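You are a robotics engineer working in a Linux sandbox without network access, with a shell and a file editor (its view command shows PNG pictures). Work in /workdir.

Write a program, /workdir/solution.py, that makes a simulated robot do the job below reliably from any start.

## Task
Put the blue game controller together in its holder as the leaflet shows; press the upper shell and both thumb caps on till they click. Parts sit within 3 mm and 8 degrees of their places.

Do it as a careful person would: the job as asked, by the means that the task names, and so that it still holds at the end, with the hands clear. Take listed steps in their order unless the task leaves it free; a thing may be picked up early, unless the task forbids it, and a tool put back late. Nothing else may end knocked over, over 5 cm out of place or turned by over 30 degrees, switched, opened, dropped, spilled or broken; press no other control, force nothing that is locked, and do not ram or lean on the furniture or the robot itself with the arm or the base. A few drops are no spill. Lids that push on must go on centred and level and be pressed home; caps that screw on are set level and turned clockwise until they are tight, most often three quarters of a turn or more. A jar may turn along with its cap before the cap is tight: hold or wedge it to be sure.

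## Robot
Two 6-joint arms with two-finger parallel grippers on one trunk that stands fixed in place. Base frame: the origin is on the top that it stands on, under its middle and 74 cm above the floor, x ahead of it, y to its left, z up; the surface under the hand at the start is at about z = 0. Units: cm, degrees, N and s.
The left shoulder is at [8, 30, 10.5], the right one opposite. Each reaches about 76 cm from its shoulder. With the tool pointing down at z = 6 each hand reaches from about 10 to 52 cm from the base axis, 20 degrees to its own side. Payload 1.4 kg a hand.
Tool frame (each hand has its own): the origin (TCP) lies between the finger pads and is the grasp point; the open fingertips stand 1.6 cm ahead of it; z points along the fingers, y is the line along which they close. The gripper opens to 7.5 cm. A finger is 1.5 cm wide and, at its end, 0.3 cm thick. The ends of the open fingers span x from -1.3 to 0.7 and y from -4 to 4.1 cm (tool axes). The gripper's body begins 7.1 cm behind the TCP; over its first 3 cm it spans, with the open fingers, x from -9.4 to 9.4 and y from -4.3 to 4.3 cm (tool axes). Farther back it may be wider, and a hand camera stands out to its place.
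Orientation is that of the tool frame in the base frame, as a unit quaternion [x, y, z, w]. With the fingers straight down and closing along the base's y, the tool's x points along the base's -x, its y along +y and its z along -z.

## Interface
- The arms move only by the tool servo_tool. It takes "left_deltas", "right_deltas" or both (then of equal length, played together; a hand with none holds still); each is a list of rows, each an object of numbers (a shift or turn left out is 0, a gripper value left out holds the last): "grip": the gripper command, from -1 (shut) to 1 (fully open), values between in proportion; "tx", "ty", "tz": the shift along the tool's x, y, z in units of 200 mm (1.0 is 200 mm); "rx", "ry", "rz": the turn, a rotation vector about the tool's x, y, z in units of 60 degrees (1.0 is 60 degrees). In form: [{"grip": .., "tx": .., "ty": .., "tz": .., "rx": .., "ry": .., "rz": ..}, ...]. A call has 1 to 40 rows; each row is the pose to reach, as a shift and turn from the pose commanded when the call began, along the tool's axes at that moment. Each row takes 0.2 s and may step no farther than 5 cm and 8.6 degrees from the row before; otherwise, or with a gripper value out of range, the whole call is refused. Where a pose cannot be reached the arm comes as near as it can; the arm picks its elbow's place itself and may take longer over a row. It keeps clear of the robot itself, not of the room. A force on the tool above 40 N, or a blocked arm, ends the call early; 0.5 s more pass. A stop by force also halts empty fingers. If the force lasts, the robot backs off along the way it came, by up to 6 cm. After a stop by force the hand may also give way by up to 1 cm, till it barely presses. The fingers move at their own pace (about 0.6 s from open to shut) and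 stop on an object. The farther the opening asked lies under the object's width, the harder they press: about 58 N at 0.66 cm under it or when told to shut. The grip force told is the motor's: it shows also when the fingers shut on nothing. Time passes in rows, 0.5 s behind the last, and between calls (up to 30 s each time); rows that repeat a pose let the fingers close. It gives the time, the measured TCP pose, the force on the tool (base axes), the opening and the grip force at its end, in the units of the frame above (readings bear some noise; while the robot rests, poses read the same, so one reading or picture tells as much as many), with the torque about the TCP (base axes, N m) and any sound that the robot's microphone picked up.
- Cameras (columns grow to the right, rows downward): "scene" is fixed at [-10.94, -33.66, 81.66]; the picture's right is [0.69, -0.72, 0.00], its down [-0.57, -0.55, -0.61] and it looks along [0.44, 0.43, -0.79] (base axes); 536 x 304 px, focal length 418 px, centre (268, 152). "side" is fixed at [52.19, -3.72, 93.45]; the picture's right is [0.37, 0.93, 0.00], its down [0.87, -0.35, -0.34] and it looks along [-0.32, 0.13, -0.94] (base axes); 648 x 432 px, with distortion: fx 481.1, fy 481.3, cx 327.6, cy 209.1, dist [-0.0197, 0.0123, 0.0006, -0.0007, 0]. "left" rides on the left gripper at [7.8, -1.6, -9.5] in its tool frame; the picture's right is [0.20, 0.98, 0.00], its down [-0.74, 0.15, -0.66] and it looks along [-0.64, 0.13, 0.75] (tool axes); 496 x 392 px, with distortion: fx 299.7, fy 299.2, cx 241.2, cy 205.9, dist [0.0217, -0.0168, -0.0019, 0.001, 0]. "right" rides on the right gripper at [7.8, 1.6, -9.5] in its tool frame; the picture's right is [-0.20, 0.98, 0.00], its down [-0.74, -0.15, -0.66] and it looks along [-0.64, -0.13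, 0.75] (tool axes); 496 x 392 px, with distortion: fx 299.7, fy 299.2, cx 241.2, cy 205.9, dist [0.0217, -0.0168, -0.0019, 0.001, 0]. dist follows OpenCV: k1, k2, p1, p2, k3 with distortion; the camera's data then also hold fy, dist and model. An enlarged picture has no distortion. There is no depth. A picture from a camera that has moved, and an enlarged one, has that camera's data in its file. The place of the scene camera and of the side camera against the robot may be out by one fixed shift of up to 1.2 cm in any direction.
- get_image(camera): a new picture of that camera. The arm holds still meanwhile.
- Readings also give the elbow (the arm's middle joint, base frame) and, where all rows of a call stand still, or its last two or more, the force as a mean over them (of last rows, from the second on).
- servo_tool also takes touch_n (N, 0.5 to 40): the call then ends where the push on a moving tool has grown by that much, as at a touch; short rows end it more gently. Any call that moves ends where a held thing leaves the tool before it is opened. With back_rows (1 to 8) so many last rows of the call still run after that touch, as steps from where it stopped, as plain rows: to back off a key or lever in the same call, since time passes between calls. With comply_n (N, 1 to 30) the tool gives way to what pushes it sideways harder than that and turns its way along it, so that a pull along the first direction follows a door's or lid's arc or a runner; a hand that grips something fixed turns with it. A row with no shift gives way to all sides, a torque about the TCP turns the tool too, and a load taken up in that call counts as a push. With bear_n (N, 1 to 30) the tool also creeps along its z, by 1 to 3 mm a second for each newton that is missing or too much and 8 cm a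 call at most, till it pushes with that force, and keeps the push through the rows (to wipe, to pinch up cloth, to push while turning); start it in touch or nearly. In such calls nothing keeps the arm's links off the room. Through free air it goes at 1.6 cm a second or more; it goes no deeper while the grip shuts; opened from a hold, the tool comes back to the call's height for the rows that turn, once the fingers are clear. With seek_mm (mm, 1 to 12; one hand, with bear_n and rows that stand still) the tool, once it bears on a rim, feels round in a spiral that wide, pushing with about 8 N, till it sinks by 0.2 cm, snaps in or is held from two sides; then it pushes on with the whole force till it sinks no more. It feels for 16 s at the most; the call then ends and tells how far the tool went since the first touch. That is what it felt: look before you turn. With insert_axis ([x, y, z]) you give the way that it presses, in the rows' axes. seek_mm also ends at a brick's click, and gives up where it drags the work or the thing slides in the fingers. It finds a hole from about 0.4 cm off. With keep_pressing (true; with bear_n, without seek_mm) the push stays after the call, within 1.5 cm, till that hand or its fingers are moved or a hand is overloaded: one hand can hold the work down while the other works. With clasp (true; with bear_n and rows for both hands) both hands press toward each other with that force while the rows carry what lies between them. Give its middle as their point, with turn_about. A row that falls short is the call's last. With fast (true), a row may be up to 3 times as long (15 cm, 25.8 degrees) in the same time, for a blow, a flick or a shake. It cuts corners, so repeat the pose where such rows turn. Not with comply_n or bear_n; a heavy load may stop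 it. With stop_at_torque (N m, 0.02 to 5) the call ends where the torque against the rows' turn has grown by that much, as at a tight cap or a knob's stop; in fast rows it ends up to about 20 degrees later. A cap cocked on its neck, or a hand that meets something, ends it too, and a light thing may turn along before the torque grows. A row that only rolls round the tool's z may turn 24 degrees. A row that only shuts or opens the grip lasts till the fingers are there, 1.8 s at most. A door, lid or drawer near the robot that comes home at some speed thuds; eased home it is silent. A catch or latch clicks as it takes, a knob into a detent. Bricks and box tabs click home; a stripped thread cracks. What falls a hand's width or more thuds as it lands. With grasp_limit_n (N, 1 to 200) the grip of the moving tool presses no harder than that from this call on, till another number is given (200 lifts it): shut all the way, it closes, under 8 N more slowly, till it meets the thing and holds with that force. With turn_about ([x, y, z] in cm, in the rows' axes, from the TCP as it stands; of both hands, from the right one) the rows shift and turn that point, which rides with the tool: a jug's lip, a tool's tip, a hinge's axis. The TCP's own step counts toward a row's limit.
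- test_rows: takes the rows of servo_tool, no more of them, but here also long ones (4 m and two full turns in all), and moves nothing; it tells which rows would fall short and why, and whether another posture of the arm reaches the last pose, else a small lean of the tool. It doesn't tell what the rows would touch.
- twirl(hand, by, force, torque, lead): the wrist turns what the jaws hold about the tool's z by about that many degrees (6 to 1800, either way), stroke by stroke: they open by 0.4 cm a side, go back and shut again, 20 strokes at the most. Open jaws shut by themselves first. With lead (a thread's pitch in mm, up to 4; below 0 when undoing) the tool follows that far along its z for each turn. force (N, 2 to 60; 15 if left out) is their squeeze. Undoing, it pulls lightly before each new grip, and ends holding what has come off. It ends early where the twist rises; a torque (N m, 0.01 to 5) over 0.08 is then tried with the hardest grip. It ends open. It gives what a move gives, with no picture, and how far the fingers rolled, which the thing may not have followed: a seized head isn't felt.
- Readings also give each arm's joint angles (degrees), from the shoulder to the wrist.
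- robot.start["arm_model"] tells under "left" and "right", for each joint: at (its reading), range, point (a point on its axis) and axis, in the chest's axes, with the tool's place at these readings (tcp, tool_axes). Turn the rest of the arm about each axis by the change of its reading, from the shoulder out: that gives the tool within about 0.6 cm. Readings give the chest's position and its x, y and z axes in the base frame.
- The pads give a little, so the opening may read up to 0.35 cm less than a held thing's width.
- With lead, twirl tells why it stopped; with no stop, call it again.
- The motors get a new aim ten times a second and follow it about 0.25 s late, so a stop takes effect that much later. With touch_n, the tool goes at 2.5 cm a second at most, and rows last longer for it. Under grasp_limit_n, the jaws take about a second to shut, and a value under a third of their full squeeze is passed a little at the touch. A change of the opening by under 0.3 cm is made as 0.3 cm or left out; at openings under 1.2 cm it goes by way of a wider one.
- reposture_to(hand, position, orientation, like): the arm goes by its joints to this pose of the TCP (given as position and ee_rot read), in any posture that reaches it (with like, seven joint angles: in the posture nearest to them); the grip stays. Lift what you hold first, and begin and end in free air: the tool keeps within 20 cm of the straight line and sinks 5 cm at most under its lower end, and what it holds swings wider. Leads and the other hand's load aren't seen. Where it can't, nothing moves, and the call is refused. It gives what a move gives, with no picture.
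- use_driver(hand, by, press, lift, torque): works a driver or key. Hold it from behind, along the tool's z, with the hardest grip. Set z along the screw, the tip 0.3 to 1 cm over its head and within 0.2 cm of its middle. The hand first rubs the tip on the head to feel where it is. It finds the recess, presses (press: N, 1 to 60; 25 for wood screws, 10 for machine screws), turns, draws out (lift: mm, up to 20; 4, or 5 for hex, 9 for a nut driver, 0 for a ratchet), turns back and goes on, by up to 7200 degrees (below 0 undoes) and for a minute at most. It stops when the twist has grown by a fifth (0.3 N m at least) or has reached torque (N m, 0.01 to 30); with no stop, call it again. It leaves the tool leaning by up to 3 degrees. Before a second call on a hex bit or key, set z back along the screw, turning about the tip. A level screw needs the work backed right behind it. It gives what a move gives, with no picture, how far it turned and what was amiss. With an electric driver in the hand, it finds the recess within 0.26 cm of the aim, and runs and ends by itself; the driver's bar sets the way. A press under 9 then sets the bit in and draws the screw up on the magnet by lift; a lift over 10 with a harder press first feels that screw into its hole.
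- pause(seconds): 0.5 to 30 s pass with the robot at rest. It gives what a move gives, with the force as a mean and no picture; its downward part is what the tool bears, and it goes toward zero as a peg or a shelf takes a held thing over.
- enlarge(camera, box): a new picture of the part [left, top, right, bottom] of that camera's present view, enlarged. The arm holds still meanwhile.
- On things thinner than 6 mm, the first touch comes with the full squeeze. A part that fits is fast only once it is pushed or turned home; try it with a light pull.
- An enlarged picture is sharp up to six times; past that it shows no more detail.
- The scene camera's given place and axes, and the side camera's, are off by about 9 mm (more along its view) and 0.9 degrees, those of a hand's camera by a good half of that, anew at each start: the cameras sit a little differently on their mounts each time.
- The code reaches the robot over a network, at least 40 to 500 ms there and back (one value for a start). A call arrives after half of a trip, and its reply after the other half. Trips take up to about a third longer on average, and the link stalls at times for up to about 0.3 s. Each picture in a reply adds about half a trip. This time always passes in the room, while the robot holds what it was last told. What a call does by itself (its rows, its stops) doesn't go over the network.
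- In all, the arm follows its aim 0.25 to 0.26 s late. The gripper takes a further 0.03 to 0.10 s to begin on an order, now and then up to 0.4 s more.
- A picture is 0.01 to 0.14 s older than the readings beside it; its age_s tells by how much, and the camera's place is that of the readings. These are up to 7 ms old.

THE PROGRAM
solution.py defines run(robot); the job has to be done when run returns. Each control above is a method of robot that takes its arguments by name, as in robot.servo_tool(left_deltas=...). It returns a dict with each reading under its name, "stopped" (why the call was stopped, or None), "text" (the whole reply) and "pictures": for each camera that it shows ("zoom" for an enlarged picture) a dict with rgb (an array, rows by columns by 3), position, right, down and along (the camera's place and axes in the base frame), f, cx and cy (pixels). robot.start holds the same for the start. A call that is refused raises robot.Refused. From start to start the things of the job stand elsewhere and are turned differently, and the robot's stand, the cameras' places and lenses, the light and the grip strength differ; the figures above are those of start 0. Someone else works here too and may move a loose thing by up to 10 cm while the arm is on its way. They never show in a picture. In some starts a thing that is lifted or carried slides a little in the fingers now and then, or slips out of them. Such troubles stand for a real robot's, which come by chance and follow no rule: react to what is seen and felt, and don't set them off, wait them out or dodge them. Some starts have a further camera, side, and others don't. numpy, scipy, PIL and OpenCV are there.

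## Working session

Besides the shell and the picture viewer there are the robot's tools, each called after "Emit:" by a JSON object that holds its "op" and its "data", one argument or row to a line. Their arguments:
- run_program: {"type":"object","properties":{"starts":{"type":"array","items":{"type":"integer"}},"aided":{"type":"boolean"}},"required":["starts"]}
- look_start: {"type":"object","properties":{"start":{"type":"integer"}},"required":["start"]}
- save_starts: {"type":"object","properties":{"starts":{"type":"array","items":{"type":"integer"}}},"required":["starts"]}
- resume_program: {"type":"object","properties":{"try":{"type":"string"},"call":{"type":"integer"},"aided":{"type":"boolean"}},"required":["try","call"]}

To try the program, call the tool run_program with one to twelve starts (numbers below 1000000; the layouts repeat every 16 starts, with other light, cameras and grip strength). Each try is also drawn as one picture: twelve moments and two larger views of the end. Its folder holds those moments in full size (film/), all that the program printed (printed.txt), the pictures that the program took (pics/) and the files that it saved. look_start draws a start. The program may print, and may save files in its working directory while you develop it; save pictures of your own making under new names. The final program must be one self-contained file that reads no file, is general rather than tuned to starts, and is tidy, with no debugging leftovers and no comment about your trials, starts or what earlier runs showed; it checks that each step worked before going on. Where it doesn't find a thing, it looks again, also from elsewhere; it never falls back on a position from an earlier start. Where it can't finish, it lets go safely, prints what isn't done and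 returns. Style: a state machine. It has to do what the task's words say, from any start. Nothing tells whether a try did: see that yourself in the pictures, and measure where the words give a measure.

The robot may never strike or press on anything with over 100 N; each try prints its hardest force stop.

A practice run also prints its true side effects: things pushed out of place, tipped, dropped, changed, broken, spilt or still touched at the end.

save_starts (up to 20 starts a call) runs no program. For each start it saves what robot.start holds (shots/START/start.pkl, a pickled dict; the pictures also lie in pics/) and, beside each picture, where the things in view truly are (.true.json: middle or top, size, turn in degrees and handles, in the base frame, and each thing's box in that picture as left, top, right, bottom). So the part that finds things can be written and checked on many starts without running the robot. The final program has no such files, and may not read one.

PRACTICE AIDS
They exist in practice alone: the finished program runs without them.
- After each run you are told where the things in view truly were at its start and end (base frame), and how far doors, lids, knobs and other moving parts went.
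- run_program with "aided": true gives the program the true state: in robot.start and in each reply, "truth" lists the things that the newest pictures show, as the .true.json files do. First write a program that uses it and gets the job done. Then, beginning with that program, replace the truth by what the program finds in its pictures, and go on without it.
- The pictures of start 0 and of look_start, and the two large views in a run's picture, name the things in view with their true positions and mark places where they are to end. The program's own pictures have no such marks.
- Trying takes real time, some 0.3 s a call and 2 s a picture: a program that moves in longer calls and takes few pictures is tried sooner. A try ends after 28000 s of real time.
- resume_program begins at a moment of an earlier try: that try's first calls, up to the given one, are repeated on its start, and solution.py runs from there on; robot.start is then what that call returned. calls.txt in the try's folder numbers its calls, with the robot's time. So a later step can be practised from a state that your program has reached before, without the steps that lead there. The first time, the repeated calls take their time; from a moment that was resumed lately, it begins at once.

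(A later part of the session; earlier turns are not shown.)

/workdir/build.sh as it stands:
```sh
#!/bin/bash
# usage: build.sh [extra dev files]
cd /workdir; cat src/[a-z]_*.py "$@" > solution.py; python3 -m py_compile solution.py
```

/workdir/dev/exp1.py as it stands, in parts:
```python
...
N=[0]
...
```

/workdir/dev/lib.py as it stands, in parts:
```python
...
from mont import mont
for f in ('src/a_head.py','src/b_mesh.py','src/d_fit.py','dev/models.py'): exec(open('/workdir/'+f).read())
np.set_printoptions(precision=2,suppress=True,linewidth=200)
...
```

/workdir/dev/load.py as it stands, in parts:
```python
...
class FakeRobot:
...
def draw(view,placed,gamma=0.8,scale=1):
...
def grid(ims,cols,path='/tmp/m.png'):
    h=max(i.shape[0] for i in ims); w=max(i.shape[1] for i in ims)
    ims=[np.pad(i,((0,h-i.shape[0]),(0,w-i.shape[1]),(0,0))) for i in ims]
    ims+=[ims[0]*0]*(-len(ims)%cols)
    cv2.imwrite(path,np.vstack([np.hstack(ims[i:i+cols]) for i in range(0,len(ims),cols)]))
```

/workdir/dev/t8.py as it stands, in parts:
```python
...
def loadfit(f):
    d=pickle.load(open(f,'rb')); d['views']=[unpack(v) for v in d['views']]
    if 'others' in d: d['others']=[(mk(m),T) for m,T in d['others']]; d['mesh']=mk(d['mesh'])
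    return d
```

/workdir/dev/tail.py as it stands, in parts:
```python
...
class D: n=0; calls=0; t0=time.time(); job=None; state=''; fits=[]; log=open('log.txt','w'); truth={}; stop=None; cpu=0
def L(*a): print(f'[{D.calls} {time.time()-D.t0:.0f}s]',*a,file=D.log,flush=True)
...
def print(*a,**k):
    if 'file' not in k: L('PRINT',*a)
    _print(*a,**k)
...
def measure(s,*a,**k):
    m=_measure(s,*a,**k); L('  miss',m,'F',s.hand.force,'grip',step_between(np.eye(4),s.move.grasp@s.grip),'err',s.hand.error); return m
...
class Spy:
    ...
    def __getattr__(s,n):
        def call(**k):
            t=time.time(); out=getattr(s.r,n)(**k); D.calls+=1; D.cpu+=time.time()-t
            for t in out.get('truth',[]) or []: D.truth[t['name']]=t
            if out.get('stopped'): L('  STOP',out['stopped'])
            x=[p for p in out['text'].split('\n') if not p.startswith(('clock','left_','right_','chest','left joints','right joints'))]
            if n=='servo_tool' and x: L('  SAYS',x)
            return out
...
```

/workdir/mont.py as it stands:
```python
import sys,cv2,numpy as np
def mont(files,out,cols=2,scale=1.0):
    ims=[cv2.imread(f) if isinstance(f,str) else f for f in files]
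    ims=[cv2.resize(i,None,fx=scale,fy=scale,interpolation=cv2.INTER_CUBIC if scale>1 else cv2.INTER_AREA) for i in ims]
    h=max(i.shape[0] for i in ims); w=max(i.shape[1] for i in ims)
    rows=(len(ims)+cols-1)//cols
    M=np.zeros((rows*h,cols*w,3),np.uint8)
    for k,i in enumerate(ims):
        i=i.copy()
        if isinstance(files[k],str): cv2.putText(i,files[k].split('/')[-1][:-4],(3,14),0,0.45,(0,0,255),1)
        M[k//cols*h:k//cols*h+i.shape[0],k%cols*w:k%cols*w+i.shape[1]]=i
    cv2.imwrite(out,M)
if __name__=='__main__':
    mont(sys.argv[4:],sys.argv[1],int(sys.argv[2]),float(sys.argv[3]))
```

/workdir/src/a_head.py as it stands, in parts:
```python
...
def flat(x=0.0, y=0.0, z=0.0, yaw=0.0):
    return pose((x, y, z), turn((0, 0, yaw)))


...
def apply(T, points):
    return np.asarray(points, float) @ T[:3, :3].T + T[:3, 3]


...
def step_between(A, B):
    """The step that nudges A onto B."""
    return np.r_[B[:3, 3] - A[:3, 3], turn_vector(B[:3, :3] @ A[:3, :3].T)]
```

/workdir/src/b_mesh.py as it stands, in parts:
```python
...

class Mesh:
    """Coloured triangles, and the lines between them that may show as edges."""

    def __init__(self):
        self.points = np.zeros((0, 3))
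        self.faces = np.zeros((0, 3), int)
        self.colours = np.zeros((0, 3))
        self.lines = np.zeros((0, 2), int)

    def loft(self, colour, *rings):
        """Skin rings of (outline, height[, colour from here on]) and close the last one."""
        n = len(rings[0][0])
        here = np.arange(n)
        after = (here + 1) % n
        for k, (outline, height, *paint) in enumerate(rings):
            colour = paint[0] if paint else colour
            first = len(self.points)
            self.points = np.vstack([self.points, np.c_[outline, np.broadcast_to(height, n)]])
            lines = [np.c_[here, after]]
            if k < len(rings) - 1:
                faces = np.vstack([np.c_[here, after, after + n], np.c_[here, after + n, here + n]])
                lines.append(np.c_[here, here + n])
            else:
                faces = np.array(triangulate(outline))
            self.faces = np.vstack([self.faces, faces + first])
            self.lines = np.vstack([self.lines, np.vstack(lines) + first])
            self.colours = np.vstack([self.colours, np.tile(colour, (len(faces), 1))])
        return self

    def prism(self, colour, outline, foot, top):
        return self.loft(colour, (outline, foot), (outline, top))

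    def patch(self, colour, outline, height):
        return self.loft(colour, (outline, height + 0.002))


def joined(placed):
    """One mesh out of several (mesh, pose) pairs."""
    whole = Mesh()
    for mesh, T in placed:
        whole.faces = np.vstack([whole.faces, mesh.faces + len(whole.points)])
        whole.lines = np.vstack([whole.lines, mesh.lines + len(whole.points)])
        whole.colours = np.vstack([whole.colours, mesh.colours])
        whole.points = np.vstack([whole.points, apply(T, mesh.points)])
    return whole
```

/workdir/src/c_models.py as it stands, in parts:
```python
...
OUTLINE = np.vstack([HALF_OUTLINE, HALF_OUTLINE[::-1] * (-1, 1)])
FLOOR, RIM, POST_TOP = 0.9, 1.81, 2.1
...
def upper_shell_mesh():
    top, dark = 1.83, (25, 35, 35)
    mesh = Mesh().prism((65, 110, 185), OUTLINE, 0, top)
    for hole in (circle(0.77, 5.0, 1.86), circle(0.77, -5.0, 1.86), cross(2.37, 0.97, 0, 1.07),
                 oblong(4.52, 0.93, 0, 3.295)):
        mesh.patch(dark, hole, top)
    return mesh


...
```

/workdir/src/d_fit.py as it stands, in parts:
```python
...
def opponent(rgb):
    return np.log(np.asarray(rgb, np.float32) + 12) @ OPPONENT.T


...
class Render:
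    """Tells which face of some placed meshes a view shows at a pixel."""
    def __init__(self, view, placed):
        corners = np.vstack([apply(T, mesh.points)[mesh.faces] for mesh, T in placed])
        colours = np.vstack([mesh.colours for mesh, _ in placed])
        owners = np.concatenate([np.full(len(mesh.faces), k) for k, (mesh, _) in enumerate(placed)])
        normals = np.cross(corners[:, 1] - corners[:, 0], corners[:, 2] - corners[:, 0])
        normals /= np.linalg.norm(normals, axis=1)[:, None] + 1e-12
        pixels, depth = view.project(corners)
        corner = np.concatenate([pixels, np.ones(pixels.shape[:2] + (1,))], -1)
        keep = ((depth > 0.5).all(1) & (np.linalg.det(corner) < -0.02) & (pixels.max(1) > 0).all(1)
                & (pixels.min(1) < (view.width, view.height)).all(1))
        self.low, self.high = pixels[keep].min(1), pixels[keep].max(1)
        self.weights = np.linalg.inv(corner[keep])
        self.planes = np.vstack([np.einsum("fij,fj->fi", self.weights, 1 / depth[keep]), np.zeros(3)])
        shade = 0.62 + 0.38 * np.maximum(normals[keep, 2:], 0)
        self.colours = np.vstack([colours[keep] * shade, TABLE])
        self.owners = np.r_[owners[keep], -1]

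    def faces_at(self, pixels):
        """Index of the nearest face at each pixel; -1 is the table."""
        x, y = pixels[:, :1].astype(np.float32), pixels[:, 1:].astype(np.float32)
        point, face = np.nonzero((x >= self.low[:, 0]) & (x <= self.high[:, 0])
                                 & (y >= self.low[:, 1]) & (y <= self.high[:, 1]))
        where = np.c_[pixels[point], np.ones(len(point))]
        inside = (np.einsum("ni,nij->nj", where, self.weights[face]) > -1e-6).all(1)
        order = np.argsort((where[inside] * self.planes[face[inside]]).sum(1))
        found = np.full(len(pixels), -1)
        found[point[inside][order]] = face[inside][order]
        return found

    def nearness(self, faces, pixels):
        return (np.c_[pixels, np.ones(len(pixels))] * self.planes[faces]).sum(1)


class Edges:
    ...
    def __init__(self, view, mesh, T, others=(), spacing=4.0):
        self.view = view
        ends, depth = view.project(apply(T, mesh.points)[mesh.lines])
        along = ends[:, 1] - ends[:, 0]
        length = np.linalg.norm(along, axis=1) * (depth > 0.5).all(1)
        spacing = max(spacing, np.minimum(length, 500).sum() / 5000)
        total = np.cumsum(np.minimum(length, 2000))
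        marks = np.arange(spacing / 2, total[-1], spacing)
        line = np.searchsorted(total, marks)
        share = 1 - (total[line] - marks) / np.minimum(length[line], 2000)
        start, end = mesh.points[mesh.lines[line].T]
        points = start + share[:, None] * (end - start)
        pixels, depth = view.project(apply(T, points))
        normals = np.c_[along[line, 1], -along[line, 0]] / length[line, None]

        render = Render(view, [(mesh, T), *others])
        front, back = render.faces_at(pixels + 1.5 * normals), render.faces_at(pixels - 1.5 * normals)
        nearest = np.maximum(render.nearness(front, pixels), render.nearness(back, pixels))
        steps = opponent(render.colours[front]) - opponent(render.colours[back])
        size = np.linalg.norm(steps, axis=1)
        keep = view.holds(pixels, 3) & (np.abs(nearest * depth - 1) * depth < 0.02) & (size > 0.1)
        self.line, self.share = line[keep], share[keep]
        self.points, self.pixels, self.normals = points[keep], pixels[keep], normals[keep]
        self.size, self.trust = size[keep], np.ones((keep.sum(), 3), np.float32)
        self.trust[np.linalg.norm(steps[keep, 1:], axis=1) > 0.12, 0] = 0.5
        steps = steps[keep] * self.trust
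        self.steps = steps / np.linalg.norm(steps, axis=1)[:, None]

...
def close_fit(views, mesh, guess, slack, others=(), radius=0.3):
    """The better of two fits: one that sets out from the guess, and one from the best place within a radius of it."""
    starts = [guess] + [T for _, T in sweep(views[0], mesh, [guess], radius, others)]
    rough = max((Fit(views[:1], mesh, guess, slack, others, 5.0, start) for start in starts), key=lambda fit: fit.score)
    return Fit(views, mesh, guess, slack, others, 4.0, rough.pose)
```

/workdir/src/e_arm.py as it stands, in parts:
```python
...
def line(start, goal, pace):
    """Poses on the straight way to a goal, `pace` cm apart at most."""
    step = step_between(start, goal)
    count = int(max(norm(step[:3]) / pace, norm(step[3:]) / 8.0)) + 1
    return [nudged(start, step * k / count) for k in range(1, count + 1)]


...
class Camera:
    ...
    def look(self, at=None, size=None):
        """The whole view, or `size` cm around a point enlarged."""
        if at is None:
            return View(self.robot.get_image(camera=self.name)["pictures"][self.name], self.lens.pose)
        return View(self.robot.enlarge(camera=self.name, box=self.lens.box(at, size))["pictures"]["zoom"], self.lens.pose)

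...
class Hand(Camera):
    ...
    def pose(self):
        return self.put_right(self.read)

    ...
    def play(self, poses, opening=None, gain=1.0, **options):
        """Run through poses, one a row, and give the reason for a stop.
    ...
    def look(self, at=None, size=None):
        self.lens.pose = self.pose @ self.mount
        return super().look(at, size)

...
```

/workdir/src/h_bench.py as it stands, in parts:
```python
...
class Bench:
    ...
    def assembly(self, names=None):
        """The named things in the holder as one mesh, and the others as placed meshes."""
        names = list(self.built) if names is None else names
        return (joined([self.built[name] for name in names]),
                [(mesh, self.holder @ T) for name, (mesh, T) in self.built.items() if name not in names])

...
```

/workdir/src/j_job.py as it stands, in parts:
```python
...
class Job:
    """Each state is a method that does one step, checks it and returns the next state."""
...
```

```bash
cd /workdir && python3 mont.py /tmp/m.png 1 1.2 runs/022_start14/f/023*.jpg runs/022_start14/f/025*.jpg
```

```text
(no output)
```

View /tmp/m.png

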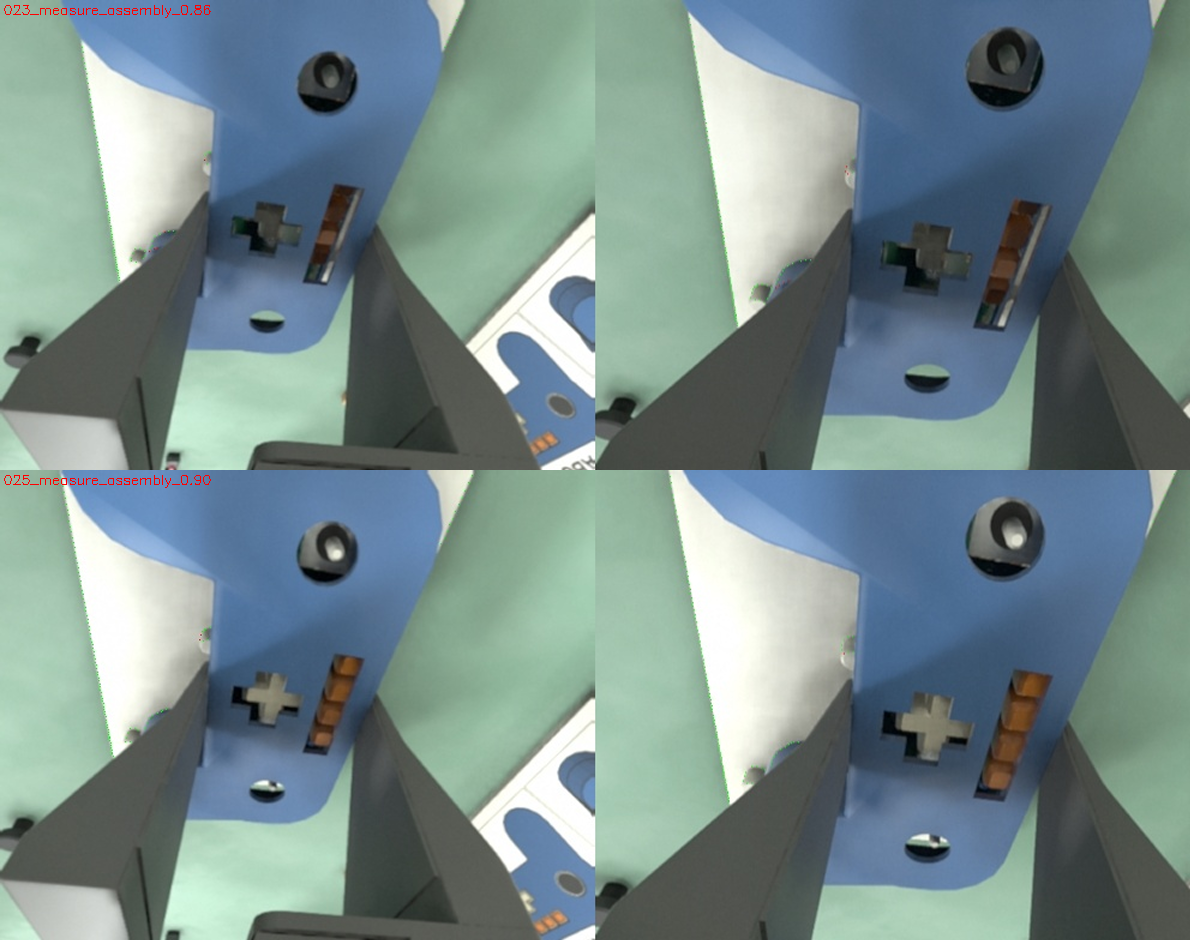

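```bash
cd /workdir && cat > dev/r.py <<'EOF'
RESUME=('/workdir/runs/022_start14',517,'exp')
def snap(s,tag):
    ims=[]
    for c in s.bench.cameras:
        v=c.look(s.bench.holder[:3,3]+(0,0,2),17); ims.append(cv2.resize(v.rgb[...,::-1].astype('u1'),(690,392)))
    v=s.hand.look(); ims.append(v.rgb[...,::-1].astype('u1'))
    cv2.imwrite(tag+'.png',np.hstack(ims))
    for n in ('upper controller shell','lower controller shell','cross key','orange key row'):
        if n in D.truth: t=D.truth[n]; L('   truth',n,t['centre'],t['yaw'],t['tilt'],t['foot_top_z'])
def exp(s):
    h=s.hand; snap(s,'a0')
    for n in (8,16,24,30):
        h.play([h.pose]*10,None,1.0,bear_n=n); L('bear',n,h.force,h.read[:3,3],h.reply['text']); s.measure(); snap(s,'a%d'%n)
Job.exp=exp
EOF
./build.sh dev/tail.py dev/r.py
```

```text
(no output)
```

Emit:
{"op": "resume_program", "data": {
  "try": "022_start14",
  "call": 517,
  "aided": true
}}

```text
start 14: the program ran to its end; ended at 607 s after 27 calls; force stops 0; side effects: gp upper is still touched; picture: runs/023_start14/film.png
truly, at the start (base frame, cm): red rumble motor middle [23.6, 7.5, 1.2], turned 67.0 degrees; yellow rumble motor middle [28.5, 33.9, 1.2], turned -85.0 degrees; battery pack middle [17.2, 17.7, 0.6], turned -85.0 degrees; controller board middle [37.7, 30.8, 1.1], turned -180.0 degrees; cross key middle [14.5, 1.6, 0.9], turned -145.0 degrees; orange key row middle [45.6, 7.5, 0.9], turned 1.0 degrees; upper controller shell middle [38.6, -7.8, 1.0], turned 89.0 degrees; thumb cap middle [29.3, -4.7, 0.9], turned 112.0 degrees; thumb cap middle [23.9, 0.6, 0.9], turned -120.0 degrees; keypad board middle [47.0, -30.0, 2.4], turned -90.0 degrees; key switch middle [33.2, -30.5, 0.8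], turned -90.0 degrees; long board rest middle [47.0, -30.0, 0.7], turned -90.0 degrees; key switch middle [32.8, -25.5, 0.8], turned -90.0 degrees; small board rest middle [46.5, 36.0, 0.7], turned -90.0 degrees; key switch middle [33.2, -20.5, 0.8], turned -90.0 degrees; lower controller shell middle [36.8, 17.0, 1.7], turned -90.0 degrees
truly, at the end (base frame, cm): red rumble motor middle [34.3, 23.0, 2.0], turned 111.0 degrees; yellow rumble motor middle [34.4, 11.1, 2.0], turned -115.0 degrees; controller board middle [38.5, 17.1, 3.1], turned -90.0 degrees; cross key middle [37.7, 17.1, 3.2], turned -90.0 degrees; orange key row middle [40.0, 17.0, 3.2], turned -90.0 degrees; upper controller shell middle [36.8, 17.1, 2.7], turned -90.0 degrees; thumb cap middle [29.3, -4.7, 0.9], turned 112.0 degrees; thumb cap middle [23.9, 0.6, 0.9], turned -120.0 degrees; lower controller shell middle [36.8, 17.1, 1.6], turned -90.0 degrees; keypad board middle [47.0, -30.0, 2.4], turned -90.0 degrees; key switch middle [33.2, -30.5, 0.8], turned -90.0 degrees; long board rest middle [47.0, -30.0, 0.7], turned -90.0 degrees; key switch middle [32.8, -25.5, 0.8], turned -90.0 degrees; key switch middle [33.2, -20.5, 0.8], turned -90.0 degrees; key switch middle [27.0, -30.5, 0.8], turned -90.0 degrees; key switch middle [27.4, -25.5, 0.8], turned -90.0 degrees
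```

```bash
cd /workdir && ./lg 023 '#\|^left_\|^right_\|^chest' 260; python3 mont.py /tmp/m.png 1 0.8 runs/023_start14/a0.png runs/023_start14/a30.png
```

```text
[520 82s] truth upper controller shell [36.6, 17.0, 3.3] -90.0 2 [2.2, 4.5]
[520 82s] truth lower controller shell [36.8, 17.1, 1.7] -90.0 0 [0.6, 2.7]
[520 82s] truth cross key [37.8, 17.1, 3.2] -90.0 1 [2.3, 4.1]
[520 82s] truth orange key row [40.0, 17.0, 3.2] -90.0 0 [2.4, 4.1]
[521 89s] bear 8 [ 1.1 -1.5 8.2] [38.77 17.03 4.85] clock: 581.1
left joints allow a turn about the tool's z of: [50.0, -190.0]
[523 94s] miss [-0.01 0.01 0.48 0.18 -1.05 -0.17] F [ 1.1 -1.5 8.2] grip [-0.03 -0.02 -0.12 -0.24 0.21 0.12]
[526 101s] truth upper controller shell [36.6, 17.1, 3.3] -90.0 2 [2.1, 4.5]
[526 101s] truth lower controller shell [36.8, 17.1, 1.7] -90.0 0 [0.6, 2.7]
[526 101s] truth cross key [37.8, 17.1, 3.2] -90.0 1 [2.3, 4.1]
[526 101s] truth orange key row [40.0, 17.1, 3.2] -90.0 0 [2.4, 4.1]
[527 108s] bear 16 [-0.1 -2.4 15.3] [38.8 17.06 4.77] clock: 588.3
left joints allow a turn about the tool's z of: [50.0, -190.0]
[529 112s] miss [ 0.04 0.03 0.44 0.29 -2.14 -0.34] F [-0.1 -2.4 15.3] grip [-0.03 -0.03 -0.12 -0.34 0.22 0.07]
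[532 121s] truth upper controller shell [36.7, 17.1, 3.3] -90.0 3 [2.1, 4.5]
[532 121s] truth lower controller shell [36.8, 17.1, 1.6] -90.0 0 [0.6, 2.7]
[532 121s] truth cross key [37.9, 17.1, 3.2] -90.0 1 [2.3, 4.1]
[532 121s] truth orange key row [40.0, 17.1, 3.2] -90.0 0 [2.4, 4.1]
[533 129s] bear 24 [-2.3 -1.8 22.6] [38.84 17.05 4.72] clock: 595.6
left joints allow a turn about the tool's z of: [50.0, -190.0]
[535 133s] miss [ 0.12 0.06 0.41 0.15 -3.68 -0.34] F [-2.3 -1.8 22.6] grip [-0.03 -0.03 -0.12 -0.3 0.26 0.09]
[538 142s] truth upper controller shell [36.8, 17.1, 2.8] -90.0 0 [1.8, 3.7]
[538 142s] truth lower controller shell [36.8, 17.1, 1.6] -90.0 0 [0.6, 2.7]
[538 142s] truth cross key [37.7, 17.1, 3.2] -90.0 0 [2.4, 4.1]
[538 142s] truth orange key row [40.0, 17.0, 3.2] -90.0 0 [2.4, 4.1]
[539 149s] bear 30 [-1.3 -1.6 28.5] [38.8 17.05 3.73] clock: 602.8
left joints allow a turn about the tool's z of: [50.0, -190.0]
[541 153s] miss [ 0.06 -0.01 -0.09 0.51 0.42 -0.69] F [-1.3 -1.6 28.5] grip [-0.04 -0.1 0.26 -4.42 0.44 -0.09]
[544 162s] truth upper controller shell [36.8, 17.1, 2.7] -90.0 0 [1.8, 3.7]
[544 162s] truth lower controller shell [36.8, 17.1, 1.6] -90.0 0 [0.6, 2.7]
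[544 162s] truth cross key [37.7, 17.1, 3.2] -90.0 0 [2.4, 4.1]
[544 162s] truth orange key row [40.0, 17.0, 3.2] -90.0 0 [2.4, 4.1]
[544 162s] END
```

View /tmp/m.png

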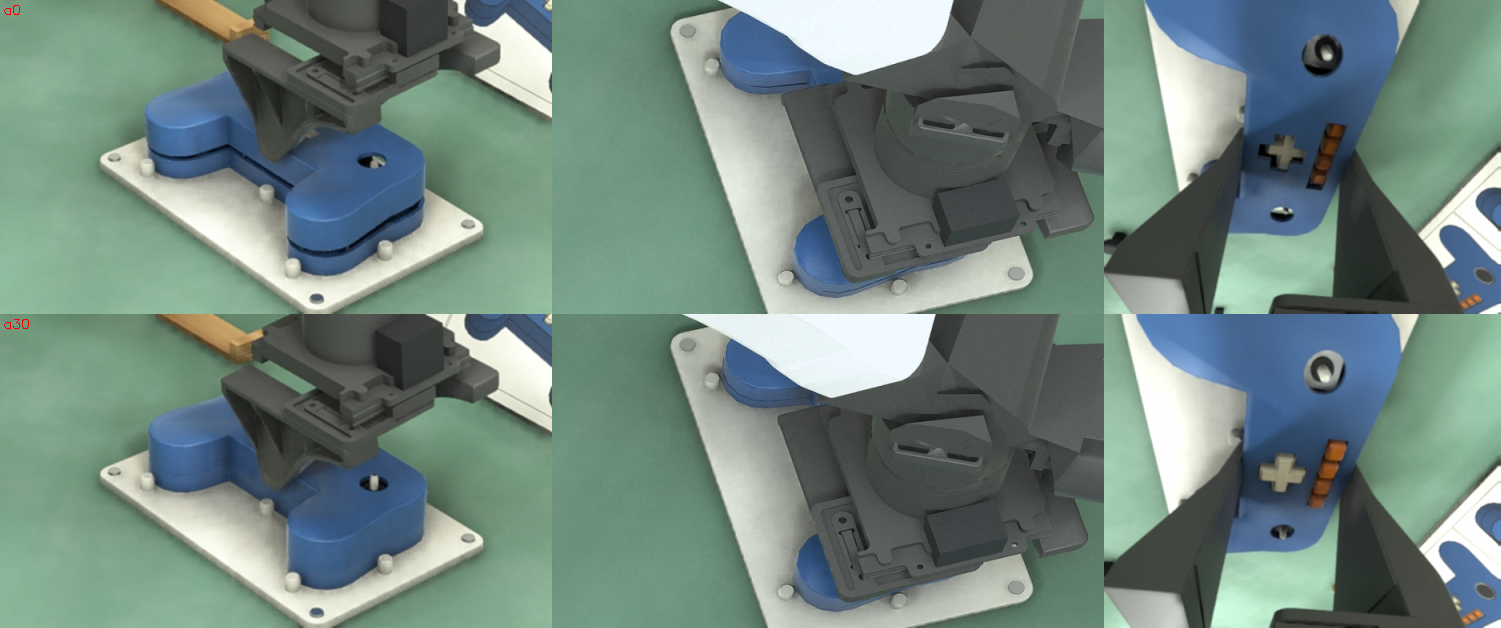

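```bash
cd /workdir && python3 - <<'EOF'
p='dev/tail.py'; s=open(p).read()
s=s.replace("if n=='servo_tool' and x: L('  SAYS',x)","x=[p for p in x if p.strip() and not p.startswith('(')] if n=='servo_tool' else [p for p in x if 'sound' in p or 'click' in p]\n            if x: L('  SAYS',x)")
open(p,'w').write(s)
EOF
cat > dev/snap.py <<'EOF'
def snap(s,tag,names=('upper controller shell','lower controller shell')):
    ims=[]
    for c in s.bench.cameras[:1]:
        v=c.look(s.bench.holder[:3,3]+(0,0,2),17); ims.append(cv2.resize(v.rgb[...,::-1].astype('u1'),(690,392)))
    v=s.hand.look(); ims.append(v.rgb[...,::-1].astype('u1'))
    cv2.imwrite(tag+'.png',np.hstack(ims))
    for n in names:
        if n in D.truth: t=D.truth[n]; L('   truth',n,t['centre'],t['yaw'],t['tilt'],t['foot_top_z'])
EOF
cat > dev/r.py <<'EOF'
RESUME=('/workdir/runs/022_start14',517,'exp')
def exp(s):
    h=s.hand
    h.play([h.pose]*3,None,1.0,bear_n=10,seek_mm=4); L('seek',h.force,h.read[:3,3],h.reply['text'],[k for k in h.reply if 'left' not in k and 'right' not in k]); s.measure(); snap(s,'a0')
    for n in (14,20,26):
        h.play([h.pose]*10,None,1.0,bear_n=n); L('bear',n,h.force,h.read[:3,3]); s.measure(); snap(s,'a%d'%n)
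Job.exp=exp
EOF
./build.sh dev/tail.py dev/snap.py dev/r.py
```

```text
(no output)
```

Emit:
{"op": "resume_program", "data": {
  "try": "022_start14",
  "call": 517,
  "aided": true
}}

```text
start 14: the program ran to its end; ended at 618 s after 20 calls; force stops 0; side effects: gp upper is still touched; picture: runs/024_start14/film.png
truly, at the start (base frame, cm): red rumble motor middle [23.6, 7.5, 1.2], turned 67.0 degrees; yellow rumble motor middle [28.5, 33.9, 1.2], turned -85.0 degrees; battery pack middle [17.2, 17.7, 0.6], turned -85.0 degrees; controller board middle [37.7, 30.8, 1.1], turned -180.0 degrees; cross key middle [14.5, 1.6, 0.9], turned -145.0 degrees; orange key row middle [45.6, 7.5, 0.9], turned 1.0 degrees; upper controller shell middle [38.6, -7.8, 1.0], turned 89.0 degrees; thumb cap middle [29.3, -4.7, 0.9], turned 112.0 degrees; thumb cap middle [23.9, 0.6, 0.9], turned -120.0 degrees; keypad board middle [47.0, -30.0, 2.4], turned -90.0 degrees; key switch middle [33.2, -30.5, 0.8], turned -90.0 degrees; long board rest middle [47.0, -30.0, 0.7], turned -90.0 degrees; key switch middle [32.8, -25.5, 0.8], turned -90.0 degrees; small board rest middle [46.5, 36.0, 0.7], turned -90.0 degrees; key switch middle [33.2, -20.5, 0.8], turned -90.0 degrees; lower controller shell middle [36.8, 17.0, 1.7], turned -90.0 degrees
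truly, at the end (base frame, cm): controller board middle [38.5, 17.0, 3.2], turned -90.0 degrees; cross key middle [37.7, 17.1, 3.2], turned -90.0 degrees; orange key row middle [40.0, 17.0, 3.2], turned -90.0 degrees; upper controller shell middle [36.8, 17.0, 2.8], turned -91.0 degrees; thumb cap middle [29.3, -4.7, 0.9], turned 112.0 degrees; thumb cap middle [23.9, 0.6, 0.9], turned -120.0 degrees; lower controller shell middle [36.8, 17.0, 1.6], turned -90.0 degrees; keypad board middle [47.0, -30.0, 2.4], turned -90.0 degrees; key switch middle [33.2, -30.5, 0.8], turned -90.0 degrees; long board rest middle [47.0, -30.0, 0.7], turned -90.0 degrees; key switch middle [32.8, -25.5, 0.8], turned -90.0 degrees; key switch middle [33.2, -20.5, 0.8], turned -90.0 degrees; key switch middle [27.0, -30.5, 0.8], turned -90.0 degrees; key switch middle [27.4, -25.5, 0.8], turned -90.0 degrees; keypad case middle [36.2, -45.0, 1.0], turned -90.0 degrees; key switch middle [27.0, -20.5, 0.8], turned -90.0 degrees
```

```bash
cd /workdir && ./lg 024 '#\|^left_\|^right_\|^chest' 260; tail -22 runs/024_start14/calls.txt | head -3
```

```text
[518 44s] SAYS ['the left tool went since the first touch: [0.05, -0.08, 0.0]']
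[518 44s] seek [ 1. -0.8 8.7] [38.75 16.92 4.83] clock: 593.8
left joints allow a turn about the tool's z of: [50.0, -190.0]
the left tool went since the first touch: [0.05, -0.08, 0.0]
[520 48s] miss [ 0.12 -0.05 0.38 1.12 -4.23 -1.41] F [ 1. -0.8 8.7] grip [-0.04 -0.03 -0.11 -0.36 0.3 0.1 ]
[522 55s] truth upper controller shell [36.7, 17.0, 3.2] -91.0 5 [1.8, 4.7]
[522 55s] truth lower controller shell [36.8, 17.1, 1.6] -90.0 0 [0.6, 2.7]
[523 63s] bear 14 [ 0.9 -2. 14.2] [38.76 16.93 4.8 ]
[525 67s] miss [ 0.12 -0.06 0.38 0.67 -4.94 -0.8 ] F [ 0.9 -2. 14.2] grip [-0.03 -0.03 -0.11 -0.41 0.26 0.07]
[527 75s] truth upper controller shell [36.7, 17.0, 3.1] -90.0 5 [1.8, 4.5]
[527 75s] truth lower controller shell [36.8, 17.0, 1.8] -90.0 2 [0.6, 3.0]
[528 82s] bear 20 [ 1.9 -2.2 19.1] [38.82 16.92 4.03]
[530 86s] miss [ 0.03 -0.04 0.03 0.22 -1.37 -0.66] F [ 1.9 -2.2 19.1] grip [-0.05 -0.1 0.25 -4.84 0.19 0.02]
[532 93s] truth upper controller shell [36.8, 17.0, 2.8] -90.0 1 [1.8, 3.9]
[532 93s] truth lower controller shell [36.8, 17.0, 1.7] -90.0 0 [0.6, 2.7]
[533 99s] SAYS ['heard: snap']
[533 99s] bear 26 [ 1.7 -1.7 25.3] [38.79 16.94 3.8 ]
[535 103s] miss [-0.02 -0.01 -0.06 0.35 -0.23 -0.82] F [ 1.7 -1.7 25.3] grip [-0.04 -0.12 0.36 -6.18 0.19 -0.09]
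[537 109s] truth upper controller shell [36.8, 17.0, 2.8] -91.0 0 [1.8, 3.7]
[537 109s] truth lower controller shell [36.8, 17.0, 1.6] -90.0 0 [0.6, 2.7]
[537 109s] END
516 575.8 s get_image
517 576.4 s enlarge
518 593.8 s servo_tool
```

```bash
cd /workdir
python3 - <<'EOF'
p='src/b_mesh.py'; s=open(p).read()
s=s.replace('''class Mesh:
    """Coloured triangles, and the lines between them that may show as edges."""
''','''SOLID, PIERCED, MOUTH = range(3)


class Mesh:
    """Coloured triangles, and the lines between them that may show as edges.

    A line of sight that passes both mouths of a hole goes on through all pierced faces.
    """
''')
s=s.replace('''        self.colours = np.zeros((0, 3))
        self.lines''','''        self.colours = np.zeros((0, 3))
        self.kinds = np.zeros(0, int)
        self.lines''')
s=s.replace("def loft(self, colour, *rings):","def loft(self, colour, *rings, kind=SOLID):")
s=s.replace('''            self.colours = np.vstack([self.colours, np.tile(colour, (len(faces), 1))])
''','''            self.colours = np.vstack([self.colours, np.tile(colour, (len(faces), 1))])
            self.kinds = np.r_[self.kinds, np.full(len(faces), kind)]
''')
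s=s.replace('''    def patch(self, colour, outline, height):
        return self.loft(colour, (outline, height + 0.002))
''','''    def patch(self, colour, outline, height, kind=SOLID):
        return self.loft(colour, (outline, height + 0.002), kind=kind)
''')
s=s.replace('''        whole.points = np.vstack([whole.points, apply(T, mesh.points)])''','''        whole.kinds = np.r_[whole.kinds, mesh.kinds]
        whole.points = np.vstack([whole.points, apply(T, mesh.points)])''')
open(p,'w').write(s)
p='src/c_models.py'; s=open(p).read()
s=s.replace('''    top, dark = 1.83, (25, 35, 35)
    mesh = Mesh().prism((65, 110, 185), OUTLINE, 0, top)''','''    top, dark = 1.83, (22, 34, 50)
    mesh = Mesh().loft((65, 110, 185), (OUTLINE, 0), (OUTLINE, top), kind=PIERCED)''')
s=s.replace("        mesh.patch(dark, hole, top)","        mesh.patch(dark, hole, top, MOUTH).patch(dark, hole, top - 0.25, MOUTH)")
open(p,'w').write(s)
p='src/d_fit.py'; s=open(p).read()
s=s.replace('''        owners = np.concatenate([np.full(len(mesh.faces), k) for k, (mesh, _) in enumerate(placed)])
''','''        kinds = np.concatenate([mesh.kinds for mesh, _ in placed])
''')
s=s.replace("        self.owners = np.r_[owners[keep], -1]\n","        self.kinds = kinds[keep]\n")
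a=s.index("    def faces_at"); b=s.index("    def nearness")
s=s[:a]+'''    def faces_at(self, pixels):
        """Index of the nearest face at each pixel (-1 is the table), and the colour that it has there."""
        x, y = pixels[:, :1].astype(np.float32), pixels[:, 1:].astype(np.float32)
        point, face = np.nonzero((x >= self.low[:, 0]) & (x <= self.high[:, 0])
                                 & (y >= self.low[:, 1]) & (y <= self.high[:, 1]))
        where = np.c_[pixels[point], np.ones(len(point))]
        inside = (np.einsum("ni,nij->nj", where, self.weights[face]) > -1e-6).all(1)
        in_hole = np.bincount(point[inside & (self.kinds[face] == MOUTH)], minlength=len(pixels)) > 1
        inside &= ~in_hole[point] | (self.kinds[face] == SOLID)
        order = np.argsort((where[inside] * self.planes[face[inside]]).sum(1))
        found = np.full(len(pixels), -1)
        found[point[inside][order]] = face[inside][order]
        return found, self.colours[found] * np.where(in_hole, 0.45, 1.0)[:, None]

'''+s[b:]
s=s.replace('''        front, back = render.faces_at(pixels + 1.5 * normals), render.faces_at(pixels - 1.5 * normals)
''','''        (front, ahead), (back, behind) = (render.faces_at(pixels + side * normals) for side in (1.5, -1.5))
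''')
s=s.replace("steps = opponent(render.colours[front]) - opponent(render.colours[back])","steps = opponent(ahead) - opponent(behind)")
s=s.replace("        self.line, self.share = line[keep], share[keep]\n","")
open(p,'w').write(s)
EOF
grep -n "owners\|\.share\|\.line\b" src/*.py | head; cat dev/t8.py | head -30
```

```text
exec(open('/workdir/dev/load.py').read())
src=open('/workdir/dev/lib.py').read(); exec(src[src.index('def calib'):src.index('def savepar')])
def unpack(d):
    v=View.__new__(View); v.rgb=cv2.imdecode(d['jpg'],1).astype('f4'); v.height,v.width=v.rgb.shape[:2]; v.f=d['f']; v.centre=d['centre']; v.pose=d['pose']; return v
def mk(d):
    m=Mesh(); vars(m).update(d); return m
def loadfit(f):
    d=pickle.load(open(f,'rb')); d['views']=[unpack(v) for v in d['views']]
    if 'others' in d: d['others']=[(mk(m),T) for m,T in d['others']]; d['mesh']=mk(d['mesh'])
    return d
```

```bash
cd /workdir && sed -i 's/    m=Mesh(); vars(m).update(d); return m/    m=Mesh(); vars(m).update(d); m.kinds=d.get("kinds",np.zeros(len(m.faces),int)); return m/' dev/t8.py && cat > /tmp/a.py <<'EOF'
exec(open('/workdir/dev/t8.py').read())
job=Job(FakeRobot(14)); b=job.bench
for p in b.parts[:6]: b.built[p.name]=(p.mesh,p.seat)
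up=b.parts[6].mesh; G=b.assembly()[0]; ims=[]
for f in sorted(glob.glob('runs/022_start14/f/0[12]*measure*.pkl'))[1:]+sorted(glob.glob('runs/024_start14/f/*measure*.pkl'))[-1:]:
    d=loadfit(f); held=d['others'][-1][1]; oth=[d['others'][-2]]
    t=time.time()
    h=close_fit(d['views'][::-1],up,held,(.3,.3,.3,1,1,3),oth+[(G,d['pose'])])
    g=close_fit(d['views'],G,d['pose'],d['slack'],oth+[(up,h.pose)])
    print(f[-35:],'%.2f %.2f'%(h.score,g.score),g.count,'old',step_between(d['pose']@flat(0,0,RIM),held),'new',step_between(g.pose@flat(0,0,RIM),h.pose),g.doubt,'%.1fs'%(time.time()-t))
    ims.append(draw(d['views'][1],[(G,g.pose),(up,h.pose)]+oth,0.6,3)[250:900,550:1200])
grid(ims[2:],2)
EOF
python3 /tmp/a.py
```

```text
t14/f/017_measure_assembly_0.88.pkl 0.75 0.69 360 old [-0.11 -0.1   1.34  0.01  1.24 -0.27] new [-0.17 -0.05  1.39 -0.62  0.03  0.06] [0.   0.01 0.02 0.14 0.12 0.06] 2.1s
t14/f/019_measure_assembly_0.88.pkl 0.76 0.68 384 old [-0.01  0.03  1.13 -0.43  1.04  0.25] new [-0.11 -0.01  1.15 -0.77 -0.46  0.49] [0.   0.01 0.01 0.13 0.11 0.06] 2.0s
t14/f/021_measure_assembly_0.88.pkl 0.76 0.65 442 old [ 0.06  0.14  1.23 -0.22  0.32  0.41] new [-0.05  0.09  1.28 -0.56 -1.37  0.67] [0.   0.01 0.01 0.12 0.11 0.06] 2.0s
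t14/f/023_measure_assembly_0.86.pkl 0.75 0.63 425 old [-0.04  0.11  1.29 -0.06  0.32  0.1 ] new [-0.14  0.07  1.35 -0.64 -1.38  0.43] [0.   0.01 0.01 0.13 0.12 0.06] 2.1s
t14/f/025_measure_assembly_0.90.pkl 0.77 0.68 395 old [-0.04 -0.02  0.51 -0.13 -0.59 -0.05] new [-0.15 -0.08  0.52 -0.43 -2.13  0.1 ] [0.   0.01 0.01 0.11 0.1  0.06] 2.0s
t14/f/008_measure_assembly_0.91.pkl 0.77 0.68 466 old [-0.02 -0.01 -0.06  0.35 -0.23 -0.82] new [-0.02 -0.01 -0.06 -0.07 -0.27 -0.6 ] [0.   0.01 0.01 0.12 0.1  0.06] 2.1s
```

View /tmp/m.png

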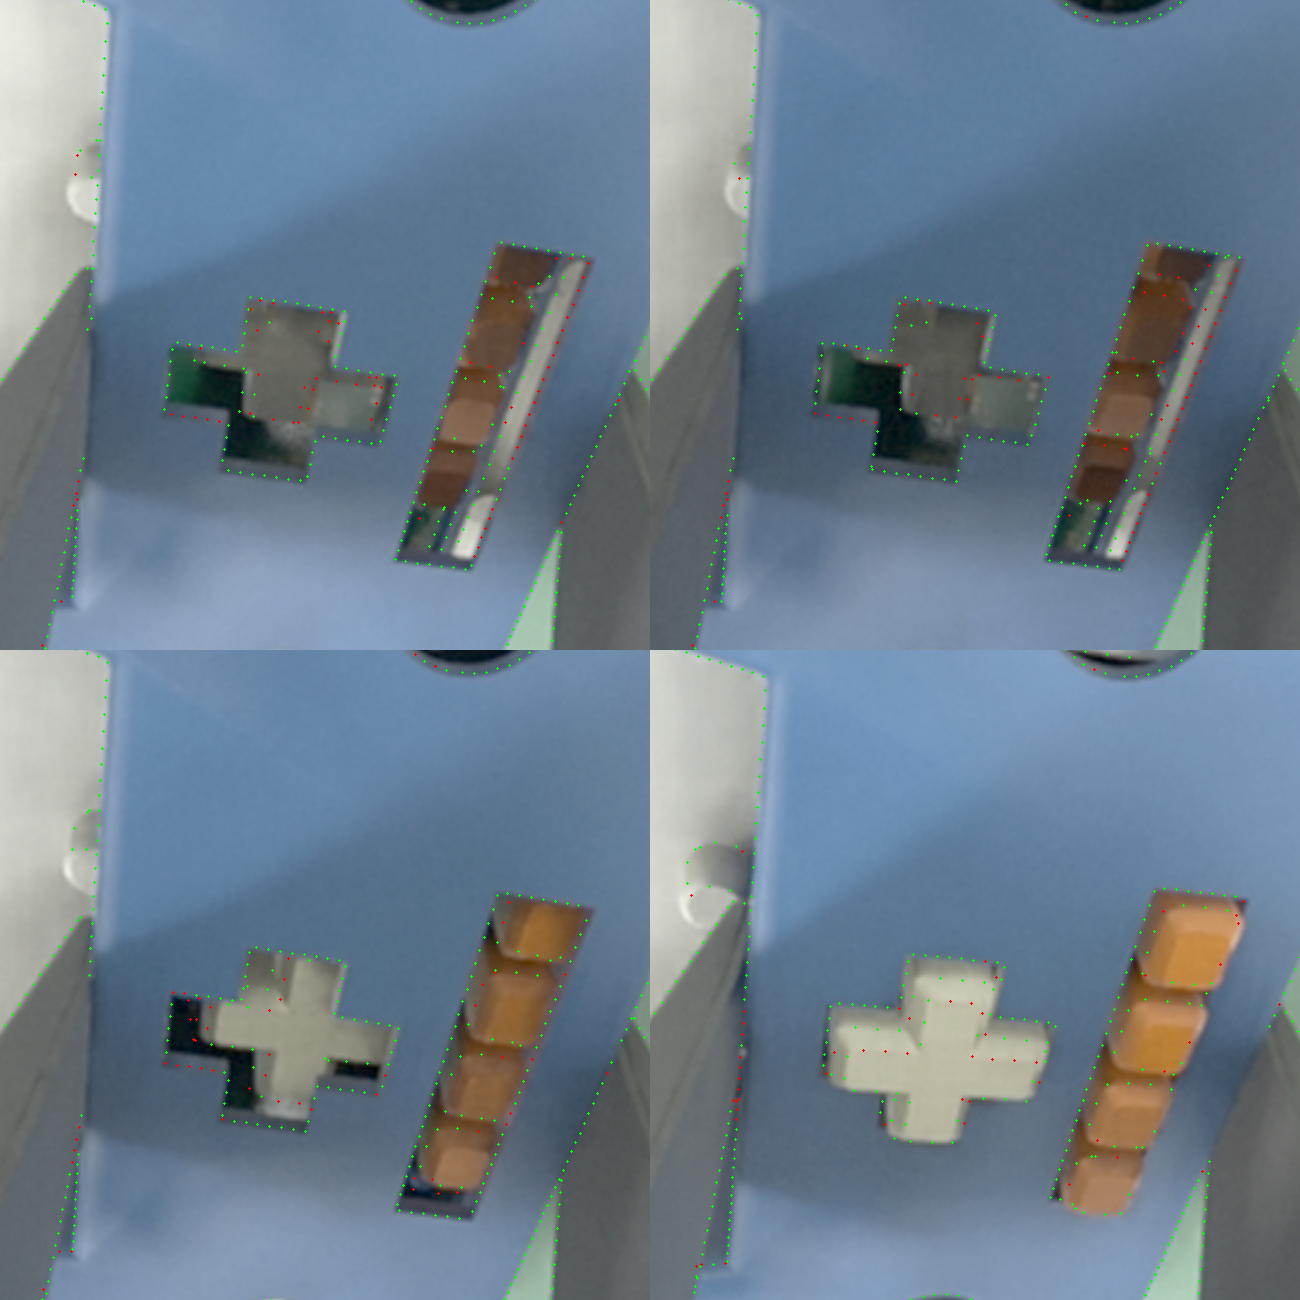

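```bash
cd /workdir && sed -n '/seek /,/miss/p' runs/024_start14/log.txt | cut -c1-200
```

```text
[518 44s] seek [ 1.  -0.8  8.7] [38.75 16.92  4.83] clock: 593.8
left_position: [38.75, 16.92, 4.83]
left_ee_rot: [0.732, 0.68, 0.038, 0.022]
left_ft_force: [1.0, -0.8, 8.7]
left_mean force: [-0.83, -0.29, 9.18]
left_ft_torque: [-0.04, -0.03, 0.03]
left_width: 5.59
left_grip_force: 28.2
left_joint angles: [29.9, 19.8, 0.0, 99.4, 57.1, 93.5, -64.5]
left_elbow: [15.51, 24.5, 35.29]
right_position: [39.74, -29.7, 12.56]
right_ee_rot: [-0.001, 1.0, 0.009, -0.018]
right_ft_force: [0.8, -0.7, -0.7]
right_mean force: [-0.15, -0.07, -0.11]
right_ft_torque: [0.01, 0.01, 0.0]
right_width: 7.49
right_grip_force: 0.0
right_joint angles: [0.0, 26.7, 0.0, 71.8, 83.6, 89.0, -0.1]
right_elbow: [19.89, -30.01, 34.09]
left joints allow a turn about the tool's z of: [50.0, -190.0]
the left tool went since the first touch: [0.05, -0.08, 0.0]
chest position: [-0.0, 0.01, 10.5]
chest axes: [[1.0, 0.0, 0.0001], [0.0, 1.0, 0.0001], [-0.0001, -0.0001, 1.0]] ['stopped', 'text', 'clock', 'chest position', 'chest axes', 'truth', 'pictures']
[520 47s]    #1 fit_held upper shell score 0.72 n 416 at [36.82 17.24  2.19] yaw -91.7 tilt 3.7 moved [-0.01  0.01  0.02  0.1   0.18 -0.04] 
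[520 48s]    #2 measure assembly score 0.89 n 225 at [36.68 17.28 -0.  ] yaw -90.3 tilt 0.7 moved [ 0.01  0.08 -0.   -0.3   0.6   0.28] 
[520 48s]   miss [ 0.12 -0.05  0.38  1.12 -4.23 -1.41] F [ 1.  -0.8  8.7] grip [-0.04 -0.03 -0.11 -0.36  0.3   0.1 ] err [-0.31 -0.11  0.11 -0.61 -0.02  2.12]
```

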